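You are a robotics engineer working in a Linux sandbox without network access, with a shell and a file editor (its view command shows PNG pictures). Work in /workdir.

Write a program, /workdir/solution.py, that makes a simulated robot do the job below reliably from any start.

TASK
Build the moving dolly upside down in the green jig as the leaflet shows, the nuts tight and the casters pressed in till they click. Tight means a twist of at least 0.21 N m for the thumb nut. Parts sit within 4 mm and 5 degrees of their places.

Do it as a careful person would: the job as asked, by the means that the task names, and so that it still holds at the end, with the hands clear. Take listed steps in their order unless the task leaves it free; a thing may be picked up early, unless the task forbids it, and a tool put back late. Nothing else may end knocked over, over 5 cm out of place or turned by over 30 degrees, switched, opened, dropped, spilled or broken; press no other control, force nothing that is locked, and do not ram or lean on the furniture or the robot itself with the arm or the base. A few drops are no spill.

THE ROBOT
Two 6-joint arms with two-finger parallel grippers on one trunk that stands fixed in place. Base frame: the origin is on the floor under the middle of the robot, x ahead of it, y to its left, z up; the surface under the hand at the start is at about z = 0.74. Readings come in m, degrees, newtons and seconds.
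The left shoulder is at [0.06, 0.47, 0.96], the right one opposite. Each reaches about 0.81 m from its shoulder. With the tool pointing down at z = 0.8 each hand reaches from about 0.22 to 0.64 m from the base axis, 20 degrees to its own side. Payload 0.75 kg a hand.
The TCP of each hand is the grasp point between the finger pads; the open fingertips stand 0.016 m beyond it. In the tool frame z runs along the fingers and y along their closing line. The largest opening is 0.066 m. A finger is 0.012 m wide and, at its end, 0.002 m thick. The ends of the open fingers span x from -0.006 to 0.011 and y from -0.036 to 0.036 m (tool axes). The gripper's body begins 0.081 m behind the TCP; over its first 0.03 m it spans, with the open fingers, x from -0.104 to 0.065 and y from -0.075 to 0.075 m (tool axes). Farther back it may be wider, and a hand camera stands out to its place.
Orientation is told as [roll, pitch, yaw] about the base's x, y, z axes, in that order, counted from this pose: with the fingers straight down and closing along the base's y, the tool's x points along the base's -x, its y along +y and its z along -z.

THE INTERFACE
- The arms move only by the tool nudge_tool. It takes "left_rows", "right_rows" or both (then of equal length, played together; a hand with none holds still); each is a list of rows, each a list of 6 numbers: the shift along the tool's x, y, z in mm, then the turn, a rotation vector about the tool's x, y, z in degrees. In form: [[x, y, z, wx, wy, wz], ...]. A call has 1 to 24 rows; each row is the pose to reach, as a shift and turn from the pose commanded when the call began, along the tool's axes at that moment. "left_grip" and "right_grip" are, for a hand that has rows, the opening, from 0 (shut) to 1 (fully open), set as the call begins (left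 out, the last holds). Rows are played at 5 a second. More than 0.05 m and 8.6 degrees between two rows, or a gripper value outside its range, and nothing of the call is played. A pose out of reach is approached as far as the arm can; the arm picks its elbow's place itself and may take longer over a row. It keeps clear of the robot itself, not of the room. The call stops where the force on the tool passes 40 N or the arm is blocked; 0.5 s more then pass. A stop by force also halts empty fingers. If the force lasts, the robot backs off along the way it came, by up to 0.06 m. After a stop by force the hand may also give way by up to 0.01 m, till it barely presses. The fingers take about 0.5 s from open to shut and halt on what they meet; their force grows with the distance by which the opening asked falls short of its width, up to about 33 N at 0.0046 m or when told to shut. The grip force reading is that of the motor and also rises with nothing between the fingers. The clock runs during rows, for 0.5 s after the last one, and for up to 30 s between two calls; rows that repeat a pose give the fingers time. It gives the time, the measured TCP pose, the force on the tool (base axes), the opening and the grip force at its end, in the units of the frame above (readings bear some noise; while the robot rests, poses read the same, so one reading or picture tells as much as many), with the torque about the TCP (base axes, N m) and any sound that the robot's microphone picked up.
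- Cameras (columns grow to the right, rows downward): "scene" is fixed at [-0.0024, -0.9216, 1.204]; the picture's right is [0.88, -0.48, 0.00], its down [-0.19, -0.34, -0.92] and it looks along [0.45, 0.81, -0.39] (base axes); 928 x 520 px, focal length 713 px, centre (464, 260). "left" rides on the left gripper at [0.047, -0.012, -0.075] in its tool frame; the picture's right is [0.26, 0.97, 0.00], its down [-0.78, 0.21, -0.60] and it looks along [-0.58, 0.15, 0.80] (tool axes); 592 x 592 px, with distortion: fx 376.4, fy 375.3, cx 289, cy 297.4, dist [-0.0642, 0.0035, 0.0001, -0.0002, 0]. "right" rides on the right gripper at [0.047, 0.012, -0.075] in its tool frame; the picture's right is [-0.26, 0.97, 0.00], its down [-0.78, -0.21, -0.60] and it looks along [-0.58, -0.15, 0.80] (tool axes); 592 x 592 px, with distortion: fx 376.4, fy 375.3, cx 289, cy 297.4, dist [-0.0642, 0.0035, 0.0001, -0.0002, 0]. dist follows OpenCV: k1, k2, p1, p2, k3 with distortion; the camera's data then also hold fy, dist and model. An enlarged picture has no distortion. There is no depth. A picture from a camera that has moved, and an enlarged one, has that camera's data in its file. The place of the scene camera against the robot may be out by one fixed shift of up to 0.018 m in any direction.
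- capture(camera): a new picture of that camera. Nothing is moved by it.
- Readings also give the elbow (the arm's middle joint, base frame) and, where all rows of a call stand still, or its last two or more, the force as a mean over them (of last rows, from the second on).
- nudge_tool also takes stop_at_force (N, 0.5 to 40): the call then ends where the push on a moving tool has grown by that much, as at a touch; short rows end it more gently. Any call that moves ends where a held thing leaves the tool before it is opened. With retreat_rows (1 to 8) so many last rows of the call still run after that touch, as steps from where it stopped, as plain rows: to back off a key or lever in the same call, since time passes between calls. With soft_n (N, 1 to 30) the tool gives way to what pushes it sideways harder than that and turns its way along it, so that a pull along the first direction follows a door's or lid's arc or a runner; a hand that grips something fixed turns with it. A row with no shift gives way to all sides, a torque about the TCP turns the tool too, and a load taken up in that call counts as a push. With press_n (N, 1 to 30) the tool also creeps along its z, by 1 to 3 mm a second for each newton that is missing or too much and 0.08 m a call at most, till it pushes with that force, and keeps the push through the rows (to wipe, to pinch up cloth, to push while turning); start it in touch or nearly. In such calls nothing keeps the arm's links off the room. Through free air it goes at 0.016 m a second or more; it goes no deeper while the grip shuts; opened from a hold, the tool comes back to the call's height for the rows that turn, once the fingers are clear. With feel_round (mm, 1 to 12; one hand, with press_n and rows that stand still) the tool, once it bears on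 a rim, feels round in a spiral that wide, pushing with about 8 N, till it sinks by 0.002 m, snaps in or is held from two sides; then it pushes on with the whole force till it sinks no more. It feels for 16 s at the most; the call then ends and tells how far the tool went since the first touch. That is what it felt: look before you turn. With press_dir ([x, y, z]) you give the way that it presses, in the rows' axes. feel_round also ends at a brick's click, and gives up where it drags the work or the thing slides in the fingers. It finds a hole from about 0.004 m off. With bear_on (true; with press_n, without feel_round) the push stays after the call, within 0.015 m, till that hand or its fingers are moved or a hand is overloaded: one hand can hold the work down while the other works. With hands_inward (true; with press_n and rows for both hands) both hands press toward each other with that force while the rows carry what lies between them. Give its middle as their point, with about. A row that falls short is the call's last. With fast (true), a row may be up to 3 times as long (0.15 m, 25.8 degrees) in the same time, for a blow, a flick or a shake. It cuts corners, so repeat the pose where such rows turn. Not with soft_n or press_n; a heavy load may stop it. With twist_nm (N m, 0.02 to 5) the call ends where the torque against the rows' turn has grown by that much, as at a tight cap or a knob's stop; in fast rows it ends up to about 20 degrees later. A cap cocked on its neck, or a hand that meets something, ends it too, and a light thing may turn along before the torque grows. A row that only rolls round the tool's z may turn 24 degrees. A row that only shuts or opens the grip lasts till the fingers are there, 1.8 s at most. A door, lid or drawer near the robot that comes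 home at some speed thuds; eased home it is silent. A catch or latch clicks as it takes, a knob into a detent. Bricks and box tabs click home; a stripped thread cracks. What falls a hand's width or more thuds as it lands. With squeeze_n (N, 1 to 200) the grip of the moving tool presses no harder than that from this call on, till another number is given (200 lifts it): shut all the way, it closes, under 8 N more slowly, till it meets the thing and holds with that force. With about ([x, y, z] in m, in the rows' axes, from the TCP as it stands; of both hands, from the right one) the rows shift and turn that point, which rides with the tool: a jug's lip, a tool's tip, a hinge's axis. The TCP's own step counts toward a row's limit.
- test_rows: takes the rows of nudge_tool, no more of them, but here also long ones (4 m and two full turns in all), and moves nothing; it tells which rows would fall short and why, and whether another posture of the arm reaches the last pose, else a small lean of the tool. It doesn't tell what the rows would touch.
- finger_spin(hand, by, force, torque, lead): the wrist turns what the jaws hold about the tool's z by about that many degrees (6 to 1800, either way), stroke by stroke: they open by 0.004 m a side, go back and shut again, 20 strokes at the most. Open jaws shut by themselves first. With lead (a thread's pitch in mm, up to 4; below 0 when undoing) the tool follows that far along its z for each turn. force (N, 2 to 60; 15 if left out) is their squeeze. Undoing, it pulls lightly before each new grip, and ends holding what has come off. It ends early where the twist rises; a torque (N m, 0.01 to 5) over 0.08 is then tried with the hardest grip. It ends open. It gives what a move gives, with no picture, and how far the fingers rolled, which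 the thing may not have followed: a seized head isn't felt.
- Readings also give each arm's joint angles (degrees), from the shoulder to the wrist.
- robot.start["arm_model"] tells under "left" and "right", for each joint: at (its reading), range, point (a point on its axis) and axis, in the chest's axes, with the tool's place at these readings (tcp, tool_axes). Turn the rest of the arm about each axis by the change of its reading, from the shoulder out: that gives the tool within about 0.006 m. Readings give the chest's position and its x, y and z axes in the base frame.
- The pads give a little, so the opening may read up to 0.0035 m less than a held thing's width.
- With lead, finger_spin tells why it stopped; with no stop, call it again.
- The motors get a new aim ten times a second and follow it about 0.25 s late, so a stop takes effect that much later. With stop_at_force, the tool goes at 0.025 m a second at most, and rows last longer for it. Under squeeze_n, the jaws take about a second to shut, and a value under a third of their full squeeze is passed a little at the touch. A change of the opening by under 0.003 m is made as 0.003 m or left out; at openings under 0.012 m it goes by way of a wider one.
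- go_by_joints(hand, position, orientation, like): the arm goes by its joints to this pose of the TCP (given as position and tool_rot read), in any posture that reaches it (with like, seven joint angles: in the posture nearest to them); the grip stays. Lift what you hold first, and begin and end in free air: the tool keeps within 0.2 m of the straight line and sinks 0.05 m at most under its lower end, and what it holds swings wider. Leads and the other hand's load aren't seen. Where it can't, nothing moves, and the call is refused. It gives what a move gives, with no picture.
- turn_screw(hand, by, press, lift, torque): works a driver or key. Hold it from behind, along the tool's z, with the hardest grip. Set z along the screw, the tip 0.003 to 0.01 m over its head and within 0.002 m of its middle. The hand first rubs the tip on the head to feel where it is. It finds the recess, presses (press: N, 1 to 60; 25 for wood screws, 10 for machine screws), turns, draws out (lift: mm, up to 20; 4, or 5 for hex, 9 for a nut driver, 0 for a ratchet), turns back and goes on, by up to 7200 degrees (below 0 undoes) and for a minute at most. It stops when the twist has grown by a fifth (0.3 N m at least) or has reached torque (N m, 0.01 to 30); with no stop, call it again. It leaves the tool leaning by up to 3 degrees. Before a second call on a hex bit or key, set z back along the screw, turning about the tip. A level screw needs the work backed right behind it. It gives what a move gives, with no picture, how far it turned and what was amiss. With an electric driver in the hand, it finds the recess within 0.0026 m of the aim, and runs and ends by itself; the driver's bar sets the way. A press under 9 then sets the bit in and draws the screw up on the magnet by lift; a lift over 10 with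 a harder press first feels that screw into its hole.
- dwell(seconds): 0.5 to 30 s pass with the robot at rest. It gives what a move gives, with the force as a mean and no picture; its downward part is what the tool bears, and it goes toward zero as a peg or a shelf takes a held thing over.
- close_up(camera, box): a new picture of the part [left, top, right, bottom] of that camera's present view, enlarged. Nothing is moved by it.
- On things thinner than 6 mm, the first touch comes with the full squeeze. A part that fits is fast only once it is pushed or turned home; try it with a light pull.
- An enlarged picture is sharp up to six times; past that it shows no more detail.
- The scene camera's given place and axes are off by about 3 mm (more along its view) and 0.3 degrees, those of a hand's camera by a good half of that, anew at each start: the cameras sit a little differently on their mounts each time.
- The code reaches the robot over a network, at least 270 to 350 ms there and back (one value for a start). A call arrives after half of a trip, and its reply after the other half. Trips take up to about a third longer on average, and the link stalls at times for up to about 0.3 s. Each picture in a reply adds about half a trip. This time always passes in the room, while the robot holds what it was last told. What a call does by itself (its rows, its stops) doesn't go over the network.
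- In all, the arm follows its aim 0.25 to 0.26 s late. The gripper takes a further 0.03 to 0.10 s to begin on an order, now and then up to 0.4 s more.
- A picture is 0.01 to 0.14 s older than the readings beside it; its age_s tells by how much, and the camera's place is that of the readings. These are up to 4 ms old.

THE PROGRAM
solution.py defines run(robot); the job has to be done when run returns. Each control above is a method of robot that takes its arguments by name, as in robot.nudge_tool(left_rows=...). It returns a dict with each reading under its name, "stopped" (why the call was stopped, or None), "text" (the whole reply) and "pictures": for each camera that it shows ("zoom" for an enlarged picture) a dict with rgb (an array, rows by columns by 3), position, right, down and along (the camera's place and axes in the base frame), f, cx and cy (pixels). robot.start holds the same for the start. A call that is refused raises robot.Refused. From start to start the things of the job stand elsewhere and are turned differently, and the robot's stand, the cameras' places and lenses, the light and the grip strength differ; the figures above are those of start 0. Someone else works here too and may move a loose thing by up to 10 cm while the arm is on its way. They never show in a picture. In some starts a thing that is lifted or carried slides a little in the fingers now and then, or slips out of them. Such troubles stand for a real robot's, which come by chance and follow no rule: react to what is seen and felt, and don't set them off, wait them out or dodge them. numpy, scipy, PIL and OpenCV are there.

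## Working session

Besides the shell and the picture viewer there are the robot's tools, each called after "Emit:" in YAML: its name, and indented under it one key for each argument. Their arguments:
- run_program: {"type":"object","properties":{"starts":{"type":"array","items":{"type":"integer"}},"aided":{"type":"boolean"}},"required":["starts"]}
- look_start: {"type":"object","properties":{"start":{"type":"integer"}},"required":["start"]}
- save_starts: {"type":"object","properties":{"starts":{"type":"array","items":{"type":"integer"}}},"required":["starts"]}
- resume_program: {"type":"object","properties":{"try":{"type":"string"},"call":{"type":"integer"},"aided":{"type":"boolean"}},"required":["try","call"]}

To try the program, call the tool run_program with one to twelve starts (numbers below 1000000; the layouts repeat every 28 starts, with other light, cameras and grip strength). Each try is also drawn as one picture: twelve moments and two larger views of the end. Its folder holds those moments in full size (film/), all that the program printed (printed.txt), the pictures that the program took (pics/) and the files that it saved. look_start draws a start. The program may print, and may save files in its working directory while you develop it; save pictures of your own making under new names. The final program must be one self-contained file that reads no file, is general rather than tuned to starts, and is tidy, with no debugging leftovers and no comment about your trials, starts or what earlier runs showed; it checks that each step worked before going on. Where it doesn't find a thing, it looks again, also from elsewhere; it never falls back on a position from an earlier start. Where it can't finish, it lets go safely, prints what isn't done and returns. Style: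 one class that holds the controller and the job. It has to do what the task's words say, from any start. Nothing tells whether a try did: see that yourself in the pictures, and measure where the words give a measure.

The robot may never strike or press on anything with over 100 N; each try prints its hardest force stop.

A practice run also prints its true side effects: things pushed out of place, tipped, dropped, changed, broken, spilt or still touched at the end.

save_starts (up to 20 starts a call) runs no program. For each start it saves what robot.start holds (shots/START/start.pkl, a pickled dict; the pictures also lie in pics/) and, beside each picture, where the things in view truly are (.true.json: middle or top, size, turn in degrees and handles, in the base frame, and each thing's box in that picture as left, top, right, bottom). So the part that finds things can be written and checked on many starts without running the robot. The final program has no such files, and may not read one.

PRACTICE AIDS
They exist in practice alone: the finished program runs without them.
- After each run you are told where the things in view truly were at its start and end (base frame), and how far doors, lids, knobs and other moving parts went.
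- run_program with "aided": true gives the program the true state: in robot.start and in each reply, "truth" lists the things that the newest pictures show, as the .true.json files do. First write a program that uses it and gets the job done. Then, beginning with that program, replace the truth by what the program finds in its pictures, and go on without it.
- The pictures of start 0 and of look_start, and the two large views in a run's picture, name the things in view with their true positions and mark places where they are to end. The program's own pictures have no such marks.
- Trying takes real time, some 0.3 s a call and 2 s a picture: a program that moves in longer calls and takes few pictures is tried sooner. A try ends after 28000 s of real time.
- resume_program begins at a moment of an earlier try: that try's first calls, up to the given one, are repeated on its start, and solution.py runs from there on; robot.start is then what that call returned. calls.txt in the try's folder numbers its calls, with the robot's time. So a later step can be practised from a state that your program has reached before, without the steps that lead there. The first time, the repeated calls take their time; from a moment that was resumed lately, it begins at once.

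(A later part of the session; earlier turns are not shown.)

```bash
cd /workdir; sed -n 381,760p dev/src/e_class.py
```

```text
    def tour(self, arm, distance):
        """Views of an arm's side of the table."""
        self.use(arm)
        return [self.view_of(arm, [x, y, 0], distance) for x, y in TOURS[arm.name]]

    def views_around(self, centre, distance, spread):
        """Three views of a place, by the arm on its side of the table."""
        arm = self.left if centre[1] > 110 else self.right
        self.use(arm)
        views = []
        for k in range(3):
            way = about(Z, 2.1 * k + self.dice.uniform(0, 0.7)) @ X
            target = np.clip(centre + spread * way, [-170, -440, 0], [300, 450, 50])
            views.append(self.view_of(arm, target, distance, 0.35 * way - Z, rad(80 * k - 80)))
        return views

    def near(self, thing, views):
        """The best match of a thing near its pose; a nut or an upright caster may have turned any way."""
        spread, others = loose(2, 2, 4, 10) if thing.form.size < 100 else loose(4, 2, 2, 2), self.known(thing)
        turns = TWISTS if thing.kind == "nut" else SYMMETRY["washer"][:24 if thing.kind == "caster" and thing.frame[2, 2] > 0.9 else 1]
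        found = match_edges(thing.form, [thing.frame], views, spread, others) if thing.kind in ("caster", "washer") else likeliest()
        if found.score < 0.5:
            found = likeliest(found, match(thing.form, [thing.frame @ turns], views, spread, others))
        self.note("near", thing.kind, found.score, getattr(found, "frame", None))
        return found

    def perches(self, kind):
        """Groups of poses in which a kind may stand in a hole or hang on a peg or stud."""
        if kind == "caster":
            return [pose(place + Z) @ SYMMETRY["washer"] for place in self.mouths()]
        places = [spot(rail.frame, [x, 0, z]) for rail in self.all("rail") for x in (-PITCH_X, PITCH_X)
                  for z in {"washer": (BAR + BOARD + 1, STUD - 3), "nut": (STUD - 4, STUD + 3)}.get(kind, ())]
        places += [spot(holder.frame, [x, 0, 17]) for holder in self.all("holder") for x in PEGS if kind == "washer"]
        tilts = slants((25, 45, 65))
        return [pose(place + 6 * tilts[:, :, 2] * [1, 1, 0], tilts) if kind == "washer" else pose(place) @ TWISTS for place in places]

    def recheck(self, lost, views):
        """Sees whether the loose things round a lost one are still in their places."""
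        for other in self.loose_things():
            if other is not lost and self.gap_between(lost, other) < 50 and best_views(views, other.form, other.frame, 1):
                found = self.near(other, views)
                other.frame, other.score = found.frame if found.score > SURE else other.frame, found.score

    def seek(self, kind, views, area, others):
        """The best match of a kind within an area: on a perch, lying flat, or askew on other things."""
        best = likeliest()
        for guesses in self.perches(kind):
            if best.score < 0.5 and area[cell_of(guesses[0, :3, 3])] and plausible(FORMS[kind], guesses[0], others):
                best = likeliest(best, match(FORMS[kind], [guesses], views, loose(1.5, 2, 6, 10), others))
                if best.score < 0.5 and kind == "washer":
                    best = likeliest(best, match_edges(FORMS[kind], guesses, views, loose(2, 2, 10, 1), others))
        for levels, askew in (((0,), False), ((5, JIG_TOP, 25, 35, 51), True)):
            if best.score < 0.5:
                best = likeliest(best, *sightings(kind, views, area, levels, others, 1, askew))
        self.note("seek", kind, best.score, getattr(best, "frame", None))
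        return best

    def inspect(self, thing, views, ring, others):
        """Adds views round the place of a thing, keeping the hands above wherever it may be. Returns its best match."""
        distance, spread, radius = (((180, 15, 110), (240, 90, 220)), ((280, 40, 130), (320, 130, 260)))[int(thing.form.size > 100)][ring]
        place, height = thing.frame[:3, 3], np.clip(top_of(thing), 50, 120)
        doubt = self.add("unknown", pose(place * [1, 1, 0]), shape([lathe([(100, 0), (100, height)])], 200))
        try:
            views += self.views_around(place, distance, spread)
        finally:
            self.forget(doubt)
        if ring == 0:
            self.recheck(thing, views)
        best = self.near(thing, views)
        if best.score < 0.5:
            best = likeliest(best, self.seek(thing.kind, views, self.area & (norm(PLAN - place[:2], axis=2) < radius), others))
        return best

    def locate(self, kind, lost=None):
        """Looks for a thing of a kind: where it was lost, then farther and farther from there.

        What only might be the thing gets a closer look, and is ruled out if it is not.
        """
        views, others = [], self.known(lost)
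        for stage in range(0 if lost else 2, 4):
            if stage < 2:
                best = self.inspect(lost, views, stage, others)
            else:
                views += [view for arm in self.arms for view in self.tour(arm, 380 - 50 * stage)]
                best = self.seek(kind, views, self.area, others)
            for _ in range(1 if stage < 2 else 3):
                if 0.25 < best.score <= (SURE if stage < 2 else 0.55):
                    suspect = SimpleNamespace(kind=kind, form=FORMS[kind], frame=best.frame, score=0.0)
                    best = self.inspect(suspect, [], 0, others)
                    if best.score > SURE:
                        return best
                    if stage > 1:
                        others.append(suspect)
                        best = self.seek(kind, views, self.area, others)
            if best.score > SURE:
                return best
        raise Lost(f"a {kind} is not to be found")

    def relocate(self, thing):
        thing.score = 0.0
        try:
            found = self.locate(thing.kind, thing)
        except Lost:
            self.forget(thing)
            raise
        thing.frame, thing.score = found.frame, found.score

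    @staticmethod
    def gap_between(thing, other):
        return min(-depth_in(a, carry(b.frame, b.form.hull)).max() for a, b in ((thing, other), (other, thing)))

    def loose_things(self):
        return [thing for thing in self.things if thing.kind in GRIPS and thing.home is None]

    def spare(self, kind, seat):
        """A loose thing of a kind, near a seat and well seen; it is looked for afresh if none is known."""
        known = [thing for thing in self.loose_things() if thing.kind == kind]
        if known:
            return min(known, key=lambda thing: (thing.setbacks, thing.score < SURE, norm(thing.frame[:3, 3] - seat[:3, 3])))
        return self.discover(kind)

    def discover(self, kind):
        found = self.locate(kind)
        return self.add(kind, found.frame, score=found.score)

    def refit(self, thing, views, spread):
        """Fits a thing to some views near where it is thought to be."""
        near = neighbours(thing.form, thing.frame, self.visible(thing))
        found = refine(thing.form, thing.frame, views, spread, near, slack=0.7 * (len(views) > 1))
        self.note("refit", thing.kind, found.quality, found.count, found.frame, step_to(found.frame, thing.frame))
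        return found

    # ------------------------------------------------------------ handling

    def choose(self, thing, goals, fitting, toll, lenient=False, without=()):
        """The next move of a thing towards its goals, each stop on the way costing a toll.

        Returns the arm, the tool's pose on the thing, the grip's width and where the move may end; or None.
        """
        grips, turns, room = GRIPS[thing.kind], SYMMETRY[thing.kind], self.room(thing, *without)
        count, own = len(grips.costs), np.tile(grips.costs, 2)

        def table(frames, options=np.arange(2 * count), lenient=False):
            turned, columns = (frames[:, None] @ turns).reshape(-1, 4, 4), []
            for k, arm in enumerate(self.arms):
                mine = options[options // count == k] % count
                columns.append(efforts(arm, room, turned, grips.poses[mine], grips.widths[mine], thing.kind == "caster", lenient))
                columns[-1][np.ix_(np.abs(turned[:, 2, 1]) < 0.9, grips.purposes[mine] == "shift")] = np.inf
            return np.hstack(columns).reshape(len(frames), len(turns), -1)

        first = table(thing.frame[None], lenient=lenient)[0] + own
        last = 2 * table(goals).min((0, 1)) + own + np.where(fitting & np.tile(grips.purposes != "fit", 2), np.inf, 0)
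        rest = last.copy()
        if np.isfinite(first.min()) and (first + last).min() > toll + 2:
            few = np.union1d(*(np.argsort(cost)[:None if thing.kind == "caster" else 60] for cost in (first.min(0), last)))
            stops = np.r_[self.holes(thing), self.parking(thing, 120000 // len(few) // len(turns))]
            between = table(stops, few).min(1) + 1.5 * (stops[:, 2, 3:] > 33) if len(stops) else np.full((1, len(few)), np.inf)
            for _ in range(3):
                via = between + toll + (between + own[few] + rest[few]).min(1, keepdims=True)
                rest[few] = np.minimum(last[few], via.min(0))
        self.note("plans", (first + last).min(), (first + rest).min(), lenient, len(without))
        if not np.isfinite((first + rest).min()):
            return None
        way, option = np.unravel_index((first + rest).argmin(), first.shape)
        if rest[option] < last[option]:
            goals = stops[via[:, np.searchsorted(few, option)] < rest[option] + 0.5]
        return self.arms[option // count], turns[way] @ grips.poses[option % count], grips.widths[option % count], goals

    def parking(self, thing, count, rests=None):
        """Some poses in which a thing can be laid down for a while, well inside the table's edges."""
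        room, others, frames = self.room(thing), self.known(thing), []
        inner = cv2.erode(np.uint8(self.table), np.ones((13 if thing.form.size > 100 else 25,) * 2, np.uint8)) > 0
        rests = rests_of(thing.kind) if rests is None else rests
        for _ in range(5000):
            frame = shifted(rests[self.dice.integers(len(rests))], self.dice.uniform([-160, -420, 0], [180, 400, 0]))
            if len(frames) < count and inner[cell_of(carry(frame, thing.form.corners))].all():
                level = resting_height(room, thing.form, frame)
                if level is not None and (level < 1 or level > 30 and plausible(thing.form, shifted(frame, level * Z), others) == 1):
                    frames.append(shifted(frame, level * Z))
        return np.array(frames).reshape(-1, 4, 4)

    def sockets(self):
        return [spot(board.frame, [x, 0, BOARD]) for board in self.all("board") if board.home is not None for x in (-SOCKET_Y, SOCKET_Y)]

    def mouths(self):
        """The holes that take a caster: those of the rack and, once the nuts are on, the sockets."""
        places = [spot(rack.frame, [x, 0, RACK_TOP]) for rack in self.all("rack") for x in RACK_HOLES]
        return places + self.sockets() * (sum(nut.home is not None for nut in self.all("nut")) == COUNTS["nut"])

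    def holes(self, thing):
        """Poses from which a thing, if it is a caster, can drop into a free hole."""
        frames = (pose(np.reshape(self.mouths(), (-1, 1, 3)) + DROP * Z) @ SYMMETRY["washer"]).reshape(-1, 4, 4)
        body = thing.form.hull[thing.form.hull[:, 2] >= 0]
        return frames[(thing.kind == "caster") & (clearance(self.room(thing), carry(frames, body)).min(1) > 6)]

    def jaw_gap(self, thing, tool, width):
        """The opening that leaves as much room outside the fingers as inside."""
        openings = np.minimum(width + np.array([5, 7, 10, 14, 30 if thing.kind == "caster" else 14]), 66)
        outside = hand_gap(self.room(thing), np.tile(tool, (len(openings), 1, 1)), openings)
        return openings[np.argmax(np.minimum((openings - width) / 2, outside + 1 + (outside > 3.5) * 15))]

    @staticmethod
    def way_out(thing, tool):
        """The direction in which open fingers leave a thing, and how far they have to go."""
        if thing.form.size > 100:
            return unit(Z - tool[2, 1] * tool[:3, 1]), 14
        up = -tool[:3, 2] if thing.kind == "caster" else unit(Z - tool[2, 1] * tool[:3, 1])
        return up, ((carry(thing.frame, thing.form.corners) - spot(tool, TIP)) @ up).max()

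    def pick(self, arm, thing, grip, width):
        """Takes a thing, lifts it and measures how it sits in the fingers."""
        self.use(arm)
        tool = thing.frame @ grip
        up, low = self.way_out(thing, tool)
        heights = low + np.arange(10, 110, 5)
        hovers = shifted(tool, heights[:, None] * up)
        cost = np.abs(heights - low - 25) / 10 + strain(joints_for(arm, hovers)) / 3 + 3 * np.maximum(8 - self.gaps(arm, hovers, 66), 0)
        high = heights[cost.argmin()]
        self.go(arm, joints_for(arm, shifted(tool, high * up)), 66)
        found = self.refit(thing, [self.look(arm)], loose(2, 1.5, 3, 3) if thing.kind == "caster" else loose(2, 0.5, 0.7, 2))
        if found.quality < 0.42:
            raise Trouble(f"the {thing.kind} is not where it was")
        thing.frame = found.frame
        tool = thing.frame @ grip
        opening = self.jaw_gap(thing, tool, width)
        way = self.ramp(arm, tool, spot(tool, TIP), opening, up)
        self.follow(arm, way(np.linspace(high, low + 6, 5)[1:]), grip=opening)
        self.follow(arm, way(np.linspace(low + 6, 7, 4 + int(low / 12))[1:]))
        self.follow(arm, way([4, 1.5, 0]))
        if thing.kind == "washer" and spot(grip, TIP)[2] > -1:
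            self.play(arm, way([-1.5, -3]))
        self.grip(arm, 0)
        self.note("closed", self.opening(arm), self.reading[arm.name + "_gripper_force"], step_to(tool, self.tool(arm)))
        arm.held, arm.inside, arm.width = thing, inverse(self.tool(arm)) @ thing.frame, width
        if not self.holding(arm):
            arm.held = None
            self.grip(arm, opening)
            self.glide(arm, shifted(tool, high * up))
            raise Trouble(f"the fingers missed the {thing.kind}")
        for other in self.loose_things():
            other.score *= other is thing or self.gap_between(thing, other) > 2
        self.glide(arm, shifted(tool, 30 * (Z if thing.kind == "caster" else up)), 5)
        self.check_hold(arm)

    def grip(self, arm, opening, **options):
        self.send(arm, [arm.sent] * 2, opening, **options)

    def holding(self, arm):
        return arm.width - 6 < self.opening(arm) < arm.width + 5

    def check_hold(self, arm):
        """Measures how the held thing sits in the fingers, where it may have swung or slid. Returns the view."""
        thing, view = arm.held, self.look(arm)
        tool = view.frame @ arm.fingers
        thing.frame = tool @ arm.inside
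        if self.opening(arm) < 2:
            arm.held = None
            raise Trouble(f"the {thing.kind} has slipped out")

        def fitted(slip):
            return refine(thing.form, tool @ slip @ arm.inside, [view], loose(2, 2, 3, 3), reaches=(14, 9, 5, 3))

        fits = [fitted(np.eye(4))]
        fits += map(fitted, slips(thing.form) if fits[0].quality < 0.64 else ())
        found = max(fits, key=lambda found: found.quality - 0.06 * norm(found.frame[:3, 2] - thing.frame[:3, 2]) + 0.01 * (found is fits[0]))
        self.note("held", thing.kind, self.opening(arm), found.quality, found.count, found.frame, step_to(found.frame, thing.frame))
        thing.score = found.quality * self.holding(arm)
        if found.quality > 0.35:
            thing.frame, arm.inside = found.frame, inverse(tool) @ found.frame
        return view

    def awkwardness(self, arm, frames):
        """How hard it is for an arm to have the thing it holds at each of some poses."""
        return efforts(arm, self.room(), frames, inverse(arm.inside)[None], np.array([arm.width]), lenient=True)[:, 0]

    def bring(self, arm, goals, height):
        """Carries the held thing to some height above the easiest of its goals. Returns that goal."""
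        frames = (goals[:, None] @ SYMMETRY[arm.held.kind]).reshape(-1, 4, 4)
        cost = self.awkwardness(arm, frames) + 0.05 * np.abs(joints_for(arm, frames @ inverse(arm.inside)) - self.joints(arm)).max(1)
        self.note("bring", cost.min(), frames[cost.argmin()])
        if not np.isfinite(cost.min()):
            raise Trouble(f"the {arm.held.kind} cannot be brought to its place in this grip")
        goal = frames[cost.argmin()]
        self.go(arm, joints_for(arm, shifted(goal, height * Z) @ inverse(arm.inside)))
        return goal

    def let_go(self, arm):
        """Opens the fingers and lifts them clear."""
        thing, tool = arm.held, self.tool(arm)
        thing.frame, arm.held = tool @ arm.inside, None
        self.grip(arm, self.jaw_gap(thing, tool, max(arm.width, self.opening(arm))))
        up, low = self.way_out(thing, tool)
        self.glide(arm, shifted(tool, (low + 25) * up))

    def set_down(self, arm, goals):
        """Lays the held thing down, or stands it in a hole, and sees how it has come to rest."""
        thing = arm.held
        goal = self.bring(arm, goals, 32)
        view = self.check_hold(arm)
        if thing.kind == "caster" and any(norm(goal[:3, 3] - mouth - DROP * Z) < 1 for mouth in self.mouths()):
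            goal = self.lower_in(arm, self.offset(view, goal[:3, 3]) @ goal, STEM - DROP)
            self.glide(arm, goal @ inverse(arm.inside), 2)
            goal = shifted(goal, -DROP * Z)
        else:
            way = self.ramp(arm, goal @ inverse(arm.inside), goal[:3, 3], arm.width)
            self.follow(arm, way([26, 20, 14, 8]))
            if thing.score > 0.35:
                self.play(arm, way([5, 2, 0, -2]))
        self.let_go(arm)
        thing.frame = goal
        found = self.near(thing, [self.look(arm)])
        if found.score > SURE:
            thing.frame, thing.score = found.frame, found.score
        else:
            self.relocate(thing)

    def fetch(self, thing, goals, fitting=True):
        """Gets a thing into a hand that can take it to one of the goals, by way of stops if need be."""
        for toll in (5, 7, 9, 12, 20, 40, 40):
            if thing.score < SURE:
                self.relocate(thing)
            if fitting and self.make_room(thing, goals[0]):
                continue
            move = self.choose(thing, goals, fitting, toll) or self.choose(thing, goals, fitting, toll, lenient=True)
            if not move and self.free(thing, goals, fitting):
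                raise Trouble(f"the {thing.kind} was hemmed in")
            if not move:
                break
            arm, grip, width, ends = move
            self.note("fetch", thing.kind, arm.name, grip, width, ends[0])
            self.pick(arm, thing, grip, width)
            if ends is goals:
                return arm
            self.set_down(arm, ends)
        raise Stuck(f"no arm can take the {thing.kind} where it has to go")

    def stow(self, thing):
        """Puts a loose thing somewhere else, a caster in the rack."""
        for places in (self.holes(thing), self.parking(thing, 30)):
            places = places[(norm(places[:, :2, 3] - thing.frame[:2, 3], axis=1) > 70) & (places[:, 2, 3] < 33)]
            with suppress(Stuck):
                if len(places):
                    return self.set_down(self.fetch(thing, places, fitting=False), places)
        raise Stuck(f"the {thing.kind} cannot be cleared away")

    def clear_away(self, thing, *waiting):
        """Stows a thing, if that can be done, while another waits for it. Returns whether it was."""
        self.note("clear", thing.kind, thing.frame)
        before, self.waiting = self.waiting, self.waiting + waiting
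        try:
            self.persist(self.stow, thing, patience=5)
        except (Lost, Stuck):
            thing.setbacks += 1
            return False
        finally:
            self.waiting = before
        return True

    def make_room(self, thing, seat):
        """Clears away what lies on a thing, at its seat or, for a bar, in the jig. Returns whether there was anything."""
        cleared = False
        for other in self.loose_things():
            if other is not thing and any(touching(other, frame[:3, 3], thing.form.size + 160) for frame in (thing.frame, seat)):
                room = relief([other])
                on_it = clearance(room, carry(thing.frame, thing.form.points) + 3 * Z).min() < 0 and middle_of(other)[2] > middle_of(thing)[2]
                at_seat = clearance(room, carry(seat, thing.form.points)).min() < 6
                in_jig = thing.form.size > 100 > other.form.size and (np.abs(other.frame[:2, 3]) < JIG.corners[:, :2].max(0)).all()
                if on_it or at_seat or in_jig:
                    cleared |= self.clear_away(other, thing)
        return cleared

    def free(self, thing, goals, fitting):
        """Clears away a neighbour that keeps the hands from a thing. Returns whether it did."""
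        others = [other for other in self.loose_things() if not among(other, (thing, *self.waiting)) and self.gap_between(thing, other) < 70]
        others = sorted(others, key=lambda other: self.gap_between(thing, other))[:min(3, 4 - len(self.waiting))]
        others.sort(key=lambda other: not self.choose(thing, goals, fitting, 5, True, (other,)))
        return any(self.clear_away(other, thing) for other in others)

    def offset(self, view, point, *without):
        """The small move by which a view shows the jig and what is built in it displaced, near a point."""
```

```bash
cd /workdir; sed -n 761,1104p dev/src/e_class.py
```

```text
        built = [thing for thing in self.visible(*without) if thing.home is not None and touching(thing, point, 130)]
        near = [thing for thing in self.visible() if not among(thing, built) and touching(thing, point, 200)]
        found = refine(joined(built), np.eye(4), [view], pivoted(loose(0.8, 0.5, 0.15, 0.2), point), near, reaches=(8, 4, 3))
        self.note("offset", found.quality, found.count, step_to(found.frame @ pose(point), pose(point)))
        return found.frame if found.quality > 0.35 and found.count > 40 else np.eye(4)

    def standing(self, arm, goal):
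        """How far the held thing's feet are from where they would be at a goal, along the goal's axes."""
        self.check_hold(arm)
        self.note("over", step_to(arm.held.frame, goal))
        if arm.held.score < 0.35:
            raise Trouble(f"the {arm.held.kind} is not seen in the fingers")
        feet = feet_of(arm.held.kind)
        return carry(inverse(goal) @ arm.held.frame, feet) - feet

    def lower_in(self, arm, goal, depth):
        """Feels for guides whose mouth is some depth above a goal, until the held thing is in. Returns the goal as felt."""
        thing, first = arm.held, arm.inside
        search, drift = Search(thing.kind, self.dice), np.zeros(2)
        entry, limit = shifted(goal, depth * Z), rad(6 if thing.kind == "caster" and arm.width != 27 else 25)
        for attempt in range(16):
            if thing.score < 0.35 or norm(arm.inside[:3, 2] - first[:3, 2]) > limit or self.awkwardness(arm, entry[None])[0] > 99:
                break
            aim = search.aim()
            aside = np.r_[goal[:2, :2] @ (aim[:2] - drift), 0, 0, 0, aim[2]]
            way = self.ramp(arm, entry @ inverse(arm.inside), entry[:3, 3], arm.width)
            self.follow(arm, way([6, 14, 17, 14, 11] if attempt else [22, 18, 14, 11], aside))
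            self.follow(arm, way([9, 7, 5], aside), 0.6)
            for heights in ([3, 1, -1, -2.5, -4], [-5.5, -7]):
                self.play(arm, way(heights, aside))
                feet = self.standing(arm, goal)
                sunk, landed = depth - feet[:, 2].max(), feet.mean(0)[:2]
                self.note("tap", aim * [1, 1, 57.3], landed, sunk, feet[-1, 2] - feet[0, 2])
                if sunk > 2.5 and norm(landed - aim[:2]) < 4 and thing.frame[2, 2] > (0.82 if thing.kind == "washer" else 0.97):
                    return goal @ pose(np.r_[landed, 0], about(Z, (feet[-1, 1] - feet[0, 1]) / 200))
                if sunk < 0.3 and heights[-1] > -5:
                    break
            search.failed(feet)
            drift = np.clip(drift + 0.4 * (landed - aim[:2]), -2, 2)
        raise Trouble(f"the {thing.kind} does not go in")

    def work_down(self, arm, goal, enough):
        """Brings the held thing down its guides to near enough its goal, rocking it where it catches."""
        self.glide(arm, shifted(goal, -1.5 * Z) @ inverse(arm.inside), 4)
        for radius in (2, 3.5, 5, 5, 7, 0):
            height = self.standing(arm, goal)[:, 2].max()
            if height < enough:
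                return
            tool, angle = shifted(goal, (height - 1) * Z) @ inverse(arm.inside), np.arange(18) * 0.7 + radius
            path = joints_for(arm, shifted(tool, radius * np.c_[np.cos(angle), np.sin(angle), 0 * angle]))
            self.play(arm, path + pushing(arm, path[0], -2 * Z, tool[:3, 3]))
            self.glide(arm, shifted(goal, max(height - 8, -1.5) * Z) @ inverse(arm.inside), 4)
            if step_to(self.tool(arm) @ arm.inside, goal)[2] < height - 5:
                self.glide(arm, shifted(goal, -1.5 * Z) @ inverse(arm.inside), 4)
        raise Trouble(f"the {arm.held.kind} does not go down")

    def withdraw(self, arm):
        """Gets a hand clear after trouble, with what it holds set down."""
        thing = arm.held
        if thing and not self.holding(arm):
            self.grip(arm, 0)
        if thing and self.opening(arm) < 2:
            thing.frame, thing.score, arm.held = self.tool(arm) @ arm.inside, 0.0, None
        if arm.held:
            self.glide(arm, shifted(self.tool(arm), np.clip(140 - spot(self.tool(arm), TIP)[2], 0, 45) * Z), 5)
            self.check_hold(arm)
            as_it_is = pose(np.zeros(3), SYMMETRY["washer"][:, :3, :3] @ thing.frame[:3, :3])
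            as_it_is = shifted(as_it_is, -carry(as_it_is[0], thing.form.corners)[:, 2].min() * Z)
            holes = self.holes(thing)
            holes = holes[(norm(holes[:, :2, 3] - thing.frame[:2, 3], axis=1) > 20) & (thing.score > 0.35)]
            anyhow = self.parking(thing, 100, as_it_is)
            for places in (self.parking(thing, 100), holes, anyhow, shifted(anyhow, 4 * Z), shifted(anyhow, 15 * Z)):
                if len(places) and self.awkwardness(arm, (places[:, None] @ SYMMETRY[thing.kind]).reshape(-1, 4, 4)).min() < 12:
                    break
            self.set_down(arm, places)
        elif spot(self.tool(arm), TIP)[2] < 130:
            self.grip(arm, min(self.opening(arm) + 10, 66))
            exits = shifted(self.tool(arm), 60 * unit(np.outer([0.2, 1, 3, 9], Z) - self.tool(arm)[:3, 2]))
            free = np.isfinite(strain(joints_for(arm, exits))) * np.minimum(self.gaps(arm, exits, 66), 8)
            self.glide(arm, exits[free.argmax()])

    def persist(self, step, thing, *arguments, patience=9):
        """Does a step with a thing; after trouble, finds that thing again and starts over."""
        again = False
        while True:
            try:
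                if again:
                    for arm in self.arms:
                        self.withdraw(arm)
                    if thing.home is not None:
                        thing.frame = thing.home
                        return None
                    self.relocate(thing)
                return step(thing, *arguments)
            except Trouble as trouble:
                self.note("TROUBLE", trouble)
                again, patience = True, patience - {Lost: 9, Stuck: 5}.get(type(trouble), 1)
                if patience <= 0:
                    raise

    def lay(self, thing, seat, depth, fall=0):
        """Lays a thing into guides whose mouth is some depth above its seat; it may slide down the last bit."""
        if not self.seated(thing, seat):
            goal, depth = shifted(seat, fall * Z), depth - fall
            arm = self.fetch(thing, goal[None])
            goal = self.bring(arm, goal[None], depth + 24)
            felt = self.lower_in(arm, self.offset(self.check_hold(arm), goal[:3, 3]) @ goal, depth)
            self.work_down(arm, pose(felt[:3, 3], thing.frame[:3, :3]) if fall else felt, min(depth / 2.2, 5))
            self.let_go(arm)
            thing.frame = shifted(felt, -fall * Z)
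            self.confirm(arm, thing, seat)
        thing.home, thing.frame = seat, moved(seat, self.miss(thing, seat) * [1, 1, 0, 0, 0, 1])

    @staticmethod
    def miss(thing, seat):
        """The step from a seat to a thing, as far as its symmetry tells."""
        steps = step_to(thing.frame, seat @ SYMMETRY[thing.kind])
        return steps[norm(steps[:, 3:], axis=1).argmin()]

    def seated(self, thing, seat):
        miss, flat = self.miss(thing, seat), thing.kind == "washer"
        rise = top_of(thing) - carry(seat, thing.form.corners)[:, 2].max()
        return thing.score > SURE and norm(miss[:2]) < 4 and abs(rise) < 3.5 + 3 * flat and norm(miss[3:]) < rad(5 + 10 * flat)

    def confirm(self, arm, thing, seat):
        """Checks that a thing sits in its seat."""
        view = self.look(arm)
        found = self.refit(thing, [view], loose(2, 1, 1, 1))
        thing.frame, thing.score = found.frame, found.quality
        thing.frame = inverse(self.offset(view, seat[:3, 3])) @ found.frame
        self.note("laid", thing.kind, self.miss(thing, seat))
        if not self.seated(thing, seat):
            raise Trouble(f"the {thing.kind} does not lie in its place")

    # ------------------------------------------------------------ nuts

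    def sweep(self, arm, nut, inside):
        """The headings through which a hand can turn a nut clockwise without letting go."""
        headings = -rad(np.arange(0, 720, 4))
        tools = pose(np.r_[nut.frame[:2, 3], SEATED], about(Z, headings[:90])) @ inverse(inside)
        good = strain(joints_for(arm, tools)) < 8
        good[good] = hand_gap(self.room(nut), tools[good], 42) > 1
        runs = np.split(np.arange(180), np.flatnonzero(~np.tile(good, 2)))
        return headings[max(runs, key=len)[1:]][:80]

    def stroke(self, arm, centre, headings, grip, **options):
        """Sets the fingers, then turns the hand about a stud, following the thread."""
        upright = arm.inside[2, 2] < -0.99
        count = int(abs(headings[-1] - headings[0]) / rad(21 if upright else 7.5)) + 2
        headings = np.linspace(headings[0], headings[-1], count)[1:]
        sink = PITCH * np.minimum(headings - headings[0], 0) / (2 * np.pi)
        path = joints_for(arm, pose(centre + sink[:, None] * Z, about(Z, headings)) @ inverse(arm.inside))
        options.setdefault("lead", 0.5 if upright else 0.8)
        reply = self.play(arm, path, grip, pause=2 * (grip is not None), fast=upright and count > 2, **options)
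        if grip:
            arm.trim = arm.trim + 0.5 * (path[-1] - self.joints(arm))
        return reply

    def nut_on(self, arm, nut, stud):
        """Where the arm's camera shows the middle of a nut on its stud, and how high it sits."""
        view = self.look(arm)
        nut.frame = pose(nut.frame[:3, 3], about(Z, np.arctan2(nut.frame[1, 0], nut.frame[0, 0])))
        found = self.refit(nut, [view], loose(1.5, 1.5, 0.7, 8))
        nut.frame, offset = found.frame, self.offset(view, stud)
        place = spot(inverse(offset), found.frame[:3, 3])
        self.note("NUT", place, "in tool", inverse(self.tool(arm)) @ found.frame)
        if found.quality < 0.35 or norm(place[:2] - stud[:2]) > 4:
            raise Trouble("the nut is not on its stud")
        height = np.clip(place[2], SEATED, stud[2] + NUT - NOSE)
        return spot(offset, np.r_[stud[:2], height]), height

    def tighten(self, arm, centre, headings):
        """Turns a seated nut in small steps until the twist is high or the fingers ride over its corners."""
        self.grip(arm, 0)
        least, lean = self.opening(arm), -arm.inside[2, 2]
        for heading in np.arange(headings[0], headings[-1] + rad(5), -rad(5))[:20]:
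            reply = self.stroke(arm, centre, [heading, heading - rad(5)], None)
            twist = -self.tool(arm)[:3, 2] @ reply[arm.name + "_ft_torque"]
            least = min(least, self.opening(arm))
            self.note("step", twist, self.opening(arm))
            if twist > 0.15 + 0.35 * lean or (self.opening(arm) > least + 1.1 and twist > 0.15 + 0.15 * lean):
                return True
        return False

    def screw_on(self, nut, seat):
        """Sets a nut on the plain nose of a stud, runs it down and tightens it."""
        stud = np.r_[seat[:2, 3], JIG_TOP + STUD]
        if norm(nut.frame[:2, 3] - stud[:2]) > 4 or nut.frame[2, 2] < 0.9 and nut.frame[2, 2] > -0.9:
            arm = self.fetch(nut, pose([stud + (NUT - NOSE) * Z]))
            goal = self.bring(arm, pose([stud + (NUT - NOSE) * Z]), NOSE + 24)
            seen = self.offset(self.check_hold(arm), stud) @ goal
            self.lower_in(arm, seen, NOSE)
            self.let_go(arm)
            nut.frame = goal
        holds = [(arm, inverse(pose(np.zeros(3), leaning(lean)) @ pose([-1.5 * bool(lean), 0, -12.5])), abs(lean) / 5)
                 for arm in self.arms for lean in range(-45, 46, 5)]
        arm, inside, _ = max(holds, key=lambda hold: len(self.sweep(hold[0], nut, hold[1])) - hold[2] + 3 * (hold[0] is self.right))
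        headings, arm.inside = self.sweep(arm, nut, inside), inside
        self.note("sweep", arm.name, inside, np.degrees(headings[[0, -1]]))
        if len(headings) < 12:
            raise Stuck("no arm can turn the nut")
        self.use(arm)
        self.go(arm, joints_for(arm, pose(nut.frame[:3, 3] + 28 * Z, about(Z, headings[0])) @ inverse(inside)), 42)
        centre, height = self.nut_on(arm, nut, stud)
        way = self.ramp(arm, pose(centre, about(Z, headings[0])) @ inverse(inside), centre, 42)
        self.follow(arm, way([22, 16, 10]))
        self.follow(arm, way([6, 3, 0]))
        seated = tight = False
        for _ in range(int(rad(4500) / (headings[0] - headings[-1])) + 3):
            if seated:
                seated, tight = False, self.tighten(arm, centre, headings)
            elif height > stud[2] + NUT - NOSE - 1:
                seated = self.stroke(arm, centre - 2 * Z, headings, 0, lead=0.8, twist_nm=0.3)["stopped"]
            else:
                seated = self.stroke(arm, centre, headings, 0, twist_nm=0.3 if height > SEATED + 2 else 0.18)["stopped"]
            if tight:
                break
            now = self.tool(arm) @ inside
            reached = headings[np.cos(headings - np.arctan2(now[1, 0], now[0, 0])).argmax()]
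            nut.frame = shifted(nut.frame, (max(height - PITCH * (headings[0] - reached) / (2 * np.pi), SEATED) - height) * Z)
            self.stroke(arm, centre, [reached, headings[0]], 42)
            centre, height = self.nut_on(arm, nut, stud)
        self.grip(arm, 42)
        self.glide(arm, shifted(self.tool(arm), 30 * Z))
        if not tight or self.nut_on(arm, nut, stud)[1] > SEATED + 3.5:
            raise Trouble("the nut does not run down tight")
        nut.home, nut.frame, nut.score = seat, pose(seat[:3, 3], nut.frame[:3, :3]), 1.0

    # ------------------------------------------------------------ casters

    def press_in(self, caster, seat):
        """Stands a caster in its socket and pushes it straight down, harder and harder, until it clicks."""
        arm = self.fetch(caster, seat[None])
        self.bring(arm, seat[None], STEM + 24)
        seen = self.offset(self.check_hold(arm), seat[:3, 3]) @ seat
        seen = self.lower_in(arm, seen, STEM)
        self.glide(arm, seen @ inverse(arm.inside), 3)
        self.check_hold(arm)
        posture = joints_for(arm, seen @ inverse(arm.inside))
        for force in range(4, 37, 3):
            reply = self.play(arm, [posture + pushing(arm, posture, -force * Z, seen[:3, 3])])
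            self.note("press", force, reply[arm.name + "_ft_force"], step_to(self.tool(arm) @ arm.inside, seen))
            if "snap" in reply["text"] or "click" in reply["text"]:
                caster.home = seat
            if caster.home is not None or norm(reply[arm.name + "_ft_force"]) > 34:
                break
        self.play(arm, [posture + pushing(arm, posture, -share * force * Z, seen[:3, 3]) for share in (0.7, 0.4, 0.2, 0)])
        self.let_go(arm)
        caster.frame = seen
        if caster.home is None:
            raise Trouble("the caster does not click in")
        self.confirm(arm, caster, seat)

    # ------------------------------------------------------------ the job

    def mount(self, kind, seat, step, *arguments):
        """Builds in one part; if the nearest is out of reach or sight, it turns to another."""
        for tries_left in range(3, -1, -1):
            thing = self.spare(kind, seat)
            try:
                self.persist(step, thing, seat, *arguments)
                return self.note("DONE", kind)
            except (Lost, Stuck):
                thing.setbacks += 1
                if not tries_left:
                    raise

    def measure(self, *kinds):
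        """Looks at the jig from its four corners and notes where the parts of some kinds lie in it."""
        views, parts = [], [thing for thing in self.visible() if thing.kind in GRIPS and thing.home is not None]
        for x, y in ((1, 1), (-1, 1), (-1, -1), (1, -1)):
            arm, corner = self.left if y > 0 else self.right, np.array([PITCH_X * x, RAIL_Y * y, 30])
            self.use(arm)
            views.append(self.view_of(arm, corner, 230, [0.15 - 0.15 * x, -0.3 * y, -1]))
            views[-1].frame = inverse(self.offset(views[-1], corner, *parts)) @ views[-1].frame
        for thing in parts:
            if thing.kind in kinds:
                spread = loose(1.5, 0.2, 0.1, 0.7) if thing.form.size > 100 else loose(2, 1.5, 2, 4)
                found = self.refit(thing, best_views(views, thing.form, thing.frame, 3) or views, spread)
                self.note("measured", thing.kind, found.quality, step_to(found.frame, thing.home))
                if found.quality > SURE and thing.form.size > 100:
                    thing.frame = found.frame
                if found.quality > SURE and norm(step_to(found.frame, thing.home)[:3]) > 4.5:
                    print(f"A {thing.kind} seems to be out of its place.")

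    def studs(self, height):
        """Seats on the studs, the one hardest to reach first."""
        places = [spot(board.frame, [x, 0, 0]) for board in self.all("board") for x in (-RAIL_Y, RAIL_Y)]
        studs = np.array([spot(rail.frame, [x, 0, 0]) for rail in self.all("rail") for x in (-PITCH_X, PITCH_X)])
        places = [(place + studs[norm(studs - place, axis=1).argmin()]) / 2 for place in places]
        return [pose([x, y, height]) for x, y, _ in sorted(places, key=lambda place: -place[0] - 2 * place[1])]

    def lay_bars(self):
        for kind, y in (("rail", -RAIL_Y), ("slat", 0), ("rail", RAIL_Y)):
            self.mount(kind, pose([0, y, JIG_TOP]), self.lay, 7.7)
        self.measure("rail", "slat")

    def lay_boards(self):
        for side in (1, -1):
            ends = sorted((max(carry(rail.frame, np.outer([-1, 1], [PITCH_X, 0, BAR])), key=lambda end: side * end[0])
                           for rail in self.all("rail")), key=lambda end: end[1])
            seat = pose(np.r_[np.mean(ends, 0)[:2], JIG_TOP + BAR], about(Z, np.arctan2(*(ends[1] - ends[0])[1::-1])))
            self.mount("board", seat, self.lay, STUD - BAR)
        self.measure("rail", "slat", "board")

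    def lay_washers(self):
        for holder in self.all("holder"):
            pegs = carry(holder.frame, np.array([[x, 0, 17] for x in PEGS]))
            for thing in self.loose_things():
                if thing.kind != "washer" and depth_in(thing, pegs).max() > -13:
                    self.clear_away(thing)
        for seat in self.studs(SEATED - NUT - 1):
            self.mount("washer", seat, self.lay, JIG_TOP + STUD - seat[2, 3] + 1, 6)

    def screw_nuts(self):
        for seat in self.studs(SEATED):
            self.mount("nut", seat, self.screw_on)
        self.measure("board")

    def press_casters(self):
        for place in sorted(self.sockets(), key=lambda place: -place[0] - 2 * place[1]):
            self.mount("caster", pose(place, about(Z, -np.pi / 2)), self.press_in)
        self.measure("board", "nut", "caster")

    def build(self):
        """Does the leaflet's steps in their order and leaves the hands clear."""
        steps = {"finding the parts": self.survey, "the rails and the slat": self.lay_bars, "the boards": self.lay_boards,
                 "the washers": self.lay_washers, "the nuts": self.screw_nuts, "the casters": self.press_casters}
        try:
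            for name, step in list(steps.items()):
                step()
                del steps[name]
        except Trouble as trouble:
            print(f"Stopped because {trouble}. Not done: {'; '.join(steps)}.")
        for arm in self.arms:
            for step in (self.withdraw, self.withdraw, self.park):
                try:
                    step(arm)
                except Trouble as trouble:
                    print(f"While clearing the hands: {trouble}.")


def run(robot):
    Builder(robot).build()
```

```bash
cd /workdir; cat dev/harness.py; cat dev/dry.py; cat dev/sm; cat dev/lg
```

```text
import os
os.environ.setdefault('OPENBLAS_NUM_THREADS','1')
import sys,pickle,time,traceback
import job
from job import *
np.set_printoptions(precision=2,suppress=True,linewidth=200)
def fmt(w):
    if isinstance(w,(float,np.floating)): return '%.2f'%w
    if isinstance(w,np.ndarray):
        if w.shape==(4,4): return '<%.1f %.1f %.1f | %.1f %.1f %.1f>'%(*w[:3,3],*Rotation.from_matrix(w[:3,:3]).as_euler('xyz',degrees=True))
        if w.shape==(6,): return '[%.1f %.1f %.1f | %.2f %.2f %.2f]'%(*w[:3],*np.degrees(w[3:]))
    return str(w)
class Timeout(Exception): pass
class Dev(Builder):
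    limit=2900
    def __init__(s,robot):
        s.f=open('log.txt','w',buffering=1); s.n=0; s.t0=time.process_time(); s.calls=[]
        super().__init__(robot)
    def note(s,*w): print('%4d %6.1f c%.0f'%(s.n,s.reading['t'],time.process_time()-s.t0),*[fmt(x) for x in w],file=s.f)
    def call(s,control,**k):
        if s.reading['t']>s.limit: raise Timeout()
        r=super().call(control,**k); s.n+=1
        s.calls.append((s.n,control,k,{a:b for a,b in r.items() if a!='pictures'}))
        for l in r.get('text','').split('\n'):
            if control!='capture' and not l.startswith(('t:','left_','right_','chest','left joints','right joints','stops so far')) and l.strip(): s.note('  >>',control,l[:300])
        return r
    def send(s,arm,commands,grip=None,**k):
        r=super().send(arm,commands,grip,**k); s.moves=getattr(s,'moves',[]); s.moves.append((s.n,arm.name,np.array(commands),s.joints(arm))); return r
    def look(s,arm):
        v=super().look(arm); v.n=s.n
        pickle.dump(dict(jpg=cv2.imencode('.png',v.rgb)[1],joints=v.joints,opening=v.opening,arm=v.arm,frame=v.frame,focal=v.focal,fingers=arm.fingers,table=v.table),open('v%04d.pkl'%s.n,'wb'))
        return v
    def mark(s,label):
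        st={k:v for k,v in vars(s).items() if k not in('robot','f','calls','rooms','reading','t0')}
        os.makedirs('/workdir/ck',exist_ok=True)
        pickle.dump(st,open('/workdir/ck/%s.pkl'%s.key(s.reading),'wb')); s.note('MARK',label,'call',s.n); print('MARK',label,s.n) if s.loud else 0
    loud=False
    @staticmethod
    def key(r): return '%.1f_%.2f_%.2f'%(r['t'],r['left_position'][0],r['right_position'][1])
    @classmethod
    def open(c,robot):
        import glob
        if robot.start['t']<1: return c(robot),False
        s=c.__new__(c); s.robot=robot; s.reading=robot.start; s.f=open('log.txt','w',buffering=1); s.t0=time.process_time(); s.calls=[]; s.rooms=[]; s.waiting=()
        def d(f):
            t,a,b=map(float,os.path.basename(f)[:-4].split('_')); return abs(t-robot.start['t'])+300*abs(a-robot.start['left_position'][0])+300*abs(b-robot.start['right_position'][1])
        f=min(glob.glob('/workdir/ck/*.pkl'),key=d); vars(s).update(pickle.load(open(f,'rb'))); s.note('resumed',f,d(f))
        for t in s.things:
            if t.kind in FORMS: t.form=FORMS[t.kind]
            t.setbacks=getattr(t,'setbacks',0)
        return s,True
    def dump(s):
        pickle.dump(s.calls,open('calls.pkl','wb')); pickle.dump(s.arms,open('arms.pkl','wb')); pickle.dump(getattr(s,'moves',[]),open('moves.pkl','wb'))
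def load_view(f,arm=None):
    d=pickle.load(open(f,'rb')); rgb=cv2.imdecode(d['jpg'],1)
    if not hasattr(load_view,'out'):
        load_view.out=develop(pickle.load(open('/workdir/shots/0/start.pkl','rb'))['pictures']['right']).outside
    v=SimpleNamespace(rgb=rgb,tone=np.uint8(cv2.GaussianBlur(15.7*np.sqrt(rgb.astype(np.float32)+8),(0,0),0.6)),focal=d['focal'],lens=np.array([[d['focal'],0,320],[0,d['focal'],320],[0,0,1]]),outside=load_view.out,backdrop=False,odds={},frame=d['frame'],joints=d['joints'],opening=d['opening'],arm=d['arm'],n=int(f[-8:-4]))
    a=arm or SimpleNamespace(fingers=d['fingers'])
    bodies=[part(side,v.opening) for part in (finger_blade,finger_root) for side in (-1,1)]
    v.blind=v.outside|silhouette(seen_from(v,inverse(a.fingers)),[b.corners for b in bodies],4)
    if arm: v.frame=camera_frame(arm,v.joints)
    v.table=d.get('table',table_colour(v))
    if v.table is None: v.table=np.log([135,115,100])
    return v
def overlay(v,items,scale=1,crop=None,blind=True):
    im=v.rgb.copy()
    if blind: im[v.blind]=im[v.blind]//2+np.uint8([0,0,60])
    x0=y0=0
    if crop is not None:
        x0,y0,w=[int(c) for c in crop]; im=cv2.warpAffine(im,np.float32([[1,0,-x0],[0,1,-y0]]),(w,w))
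    im=cv2.resize(im,None,fx=scale,fy=scale,interpolation=cv2.INTER_CUBIC if scale>=1 else cv2.INTER_AREA)
    for k,(form,frame) in enumerate(items):
        for p in outline(v,form,frame,step=max(1.5,4/scale)).pixels:
            cv2.circle(im,tuple(int(x) for x in((p-[x0,y0]+.5)*scale-.5)*16),10,(255,0,255) if k%2==0 else (0,255,255),-1,cv2.LINE_AA,4)
    if hasattr(v,'n'): cv2.putText(im,str(v.n),(3,14),0,.45,(255,255,0))
    return im
def sheet(ims,cols,out='/workdir/m.png'):
    h=max(i.shape[0] for i in ims); w=max(i.shape[1] for i in ims); S=np.zeros((h*((len(ims)+cols-1)//cols),w*min(cols,len(ims)),3),np.uint8)
    for k,i in enumerate(ims): S[k//cols*h:k//cols*h+i.shape[0],k%cols*w:k%cols*w+i.shape[1]]=i if i.ndim==3 else i[...,None]
    cv2.imwrite(out,S[...,::-1])
def sharp(form,frame,v,others=(),sig=1.0):
    o=outline(v,form,frame,others,2.5); off,w=nearby_edges(v,o,4)
    return np.array([(w*np.exp(-off**2/2/sig**2)).max(1,initial=0).sum(),len(off)])
def tune(make,par,views,frames,keys,spread,steps=(1,.5,.25),others=None,priors=None):
    par=dict(par); others=others or [()]*len(views); priors=priors or list(frames)
    for st in steps:
        form=make(**par); frames=[fit(form,T,[v],spread,o,prior=P,reaches=(5,3),slack=0).frame for v,T,o,P in zip(views,frames,others,priors)]
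        for k in keys:
            def sc(x):
                form=make(**{**par,k:x}); s=sum(sharp(form,T,v,o,max(1,st*1.5)) for v,T,o in zip(views,frames,others)); return s[0]/s[1]**.7
            xs=par[k]+st*np.array([0,-1,1,-2,2]); S=[sc(x) for x in xs]; par[k]=round(float(xs[np.argmax(S)]),2)
        print(par,round(max(S),3),flush=True)
    return par,frames
def tune2(make,par,groups,keys,spread,reaches=(8,6,4,3,3),slack=.5):
    """groups: list of [frame, prior, views, others]; make returns list of parts"""
    par=dict(par); P=len(keys)
    def pts(par): return np.vstack([p.corners if p.planes is not None else p.edges[:,:3] for p in make(**par)])
    for reach in reaches:
        form=shape(make(**par),10); C=pts(par); dC=np.stack([(pts({**par,k:par[k]+.01})-C)/.01 for k in keys],-1)
        E=form.edges; ia=norm(E[:,None,:3]-C,axis=2).argmin(1); ib=norm(E[:,None,3:6]-C,axis=2).argmin(1)
        H=np.eye(P)*1.0; g=np.zeros(P); Q=[]
        for G in groups:
            f=fit(form,G[0],G[2],spread,G[3],prior=G[1],reaches=(reach,),slack=slack); G[0]=T=f.frame; Q.append(f.quality)
            n=P+6+2*len(G[2]); h=np.zeros((n,n)); b=np.zeros(n); h[P:P+6,P:P+6]=4*inverse(spread); b[P:P+6]=h[P:P+6,P:P+6]@step_to(G[1],T)
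            for k,v in enumerate(G[2]):
                h[P+6+2*k:P+8+2*k,P+6+2*k:P+8+2*k]=np.eye(2)*4/(slack*v.focal/norm(v.frame[:3,3]-T[:3,3])+1e-3)**2
                o=outline(v,form,T,G[3],2.5)
                if len(o.points)<5: continue
                off,w=nearby_edges(v,o,reach+2); w=w*np.exp(-.5*(off/(reach/2.2))**2); W=w.sum(1); r=(w*off).sum(1)/(W+1e-9); W=W/(W+.15)
                run=E[:,3:6]-E[:,:3]; s=np.clip(((o.points[:,None]-E[:,:3])*run).sum(2)/(run*run).sum(1),0,1); e=norm(E[:,:3]+s[...,None]*run-o.points[:,None],axis=2).argmin(1); s=s[np.arange(len(e)),e][:,None,None]
                wd=carry(T,o.points); rate=((project(v,wd+.01*np.eye(3)[:,None])-o.pixels)*o.across).sum(2).T*100
                J=np.zeros((len(e),n)); J[:,:P]=np.einsum('ni,nip->np',rate@T[:3,:3],(1-s)*dC[ia[e]]+s*dC[ib[e]]); J[:,P:P+6]=np.c_[rate,np.cross(wd-T[:3,3],rate)]; J[:,P+6+2*k:P+8+2*k]=o.across
                h+=J.T@(J*W[:,None]); b+=J.T@(W*r)
            S=h[:P,P:]@inverse(h[P:,P:]); H+=h[:P,:P]-S@h[P:,:P]; g+=b[:P]-S@b[P:]
        d=np.linalg.solve(H,g)*1.3
        for k,x in zip(keys,d): par[k]=round(float(par[k]+x),2)
    print({k:par[k] for k in keys},'q',np.round(Q,2),flush=True)
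    return par
def run_views(run):
    arms={x.name:x for x in pickle.load(open(f'/workdir/runs/{run}/arms.pkl','rb'))}
    import glob
    return [load_view(f,arms[pickle.load(open(f,'rb'))['arm']]) for f in sorted(glob.glob(f'/workdir/runs/{run}/v*.pkl'))]
def truth(n,off=(445,-77,740)):
    import json,glob
    seen={}
    for f in glob.glob(f'/workdir/shots/{n%28}/pics/*.true.json'):
        for t in json.load(open(f))['things']: seen[tuple(t['centre'])]=SimpleNamespace(name=t['name'],p=np.array(t['centre'])*1000-off,yaw=t['yaw'],tilt=t['tilt'])
    return list(seen.values())
def near_views(V,p,dmax=330,r=0):
    return [v for v in V if norm(v.frame[:3,3]-p)<dmax and (p-v.frame[:3,3])@v.frame[:3,2]>30 and (np.abs(project(v,p)-320)<290+r).all() and (r or not lookup(v.blind,project(v,p)))]
def crop(v,p,size,items,px=280,blind=False):
    w=size*v.focal/((p-v.frame[:3,3])@v.frame[:3,2]); c=project(v,p); w=max(int(w),8); return overlay(v,items,px/w,(c[0]-w/2,c[1]-w/2,w),blind)
class Dry(Builder):
    """planning-only dry run from a checkpoint"""
    loud=True
    @classmethod
    def at(c,t):
        import glob
        f=min(glob.glob('/workdir/ck/*.pkl'),key=lambda f:abs(float(os.path.basename(f).split('_')[0])-t))
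        b=c.__new__(c); vars(b).update(pickle.load(open(f,'rb'))); b.rooms=[]; b.waiting=(); b.clock=0; b.reading={'right_gripper_force':0,'left_gripper_force':0,'t':0}
        for a in b.arms: a.q=a.aim; a.open=66
        for t in b.things:
            if t.kind in FORMS: t.form=FORMS[t.kind]
            t.setbacks=getattr(t,'setbacks',0)
        b.withdraw=lambda arm:None
        if not b.all('pedestal'): b.add('pedestal', pose(b.right.shoulder + b.right.errors[:3]), shape([block(220, 2000, -300, -35)], 200))
        return b
    def note(s,*w):
        if s.loud and w[0] not in('follow','closed','over','held','press','bring','tap','measured'): print('  %.0f c%.0f'%(s.clock,time.process_time()),*map(fmt,w))
    def mark(s,l): s.note('MARK',l)
    def dump(s): pass
    def joints(s,arm): return arm.q
    def opening(s,arm): return arm.width if arm.held else arm.open
    def anchor(s,arm): pass
    def send(s,arm,commands,grip=None,**k):
        arm.q=arm.aim; s.clock+=0.2*len(commands)+1
        if grip is not None: arm.open=grip
        return {'stopped':None,'text':'snap','right_ft_force':[0],'left_ft_force':[0]}
    def look(s,arm): s.clock+=.6; return SimpleNamespace(frame=camera_frame(arm,arm.q),focal=376,blind=np.zeros((640,640),bool))
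    def refit(s,thing,views,spread,reaches=0): return SimpleNamespace(frame=thing.frame,quality=.8,count=100)
    def offset(s,*a): return np.eye(4)
    def relocate(s,thing): thing.score=.8
    def check_hold(s,arm): arm.held.frame=s.tool(arm)@arm.inside; arm.held.score=.7; return s.look(arm)
    def near(s,t,views): return SimpleNamespace(frame=t.frame,score=.8)
    def confirm(s,arm,thing,seat): thing.home=thing.frame=seat
    def locate(s,kind,last=None): return SimpleNamespace(frame=pose([94.5-60*3*(len(s.all(kind))%2),-414.4,16.5]) if kind=='washer' else pose([150,-150,FORMS[kind].corners[:,2].max()]),score=.8)
    def nut_on(s,arm,nut,stud): return np.r_[stud[:2],nut.frame[2,3]],nut.frame[2,3]
    def tighten(s,*a): return True
    def stroke(s,arm,centre,*a,**k): r=super().stroke(arm,centre,*a,**k); r['stopped']=centre[2]<60.6; return r
import sys; sys.path.insert(0,'/workdir/dev'); sys.path.insert(0,'/workdir')
import harness,solution
b=harness.Dry.at(float(sys.argv[1])); harness.Dev.open=classmethod(lambda c,r:(b,True)); solution.run(None)
import resource; print("Maximum res",resource.getrusage(0).ru_maxrss/1000)
#!/bin/bash
# sm RUNNO : one-line-per-event summary
for d in /workdir/runs/$1_start*; do echo "== $(basename $d)"; grep -E 'TROUBLE|DONE|MARK|Error|clear|heard' $d/log.txt | sed -E 's/^ *([0-9]+) +([0-9]+)\.[0-9] c[0-9]+ +/\1|\2 /; s/>> [a-z_]+ heard: /~/; s/TROUBLE /!/; s/ call [0-9]+//; s/DONE /+/; s/(was stopped: ).*hand\): /\1/; s/the //g' | cut -c1-70 | awk -v ORS='; ' '{ if ($2 ~ /^\+/ || $2 ~ /^~/) print $2; else print }'; echo; done
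#!/bin/bash
# lg RUN [pattern]
grep -E "${2:-.}" /workdir/runs/$1/log.txt | sed -E 's/^ *([0-9]+) +([0-9]+)\.[0-9] c[0-9]+/\1 \2s/' | cut -c1-${W:-150}
```

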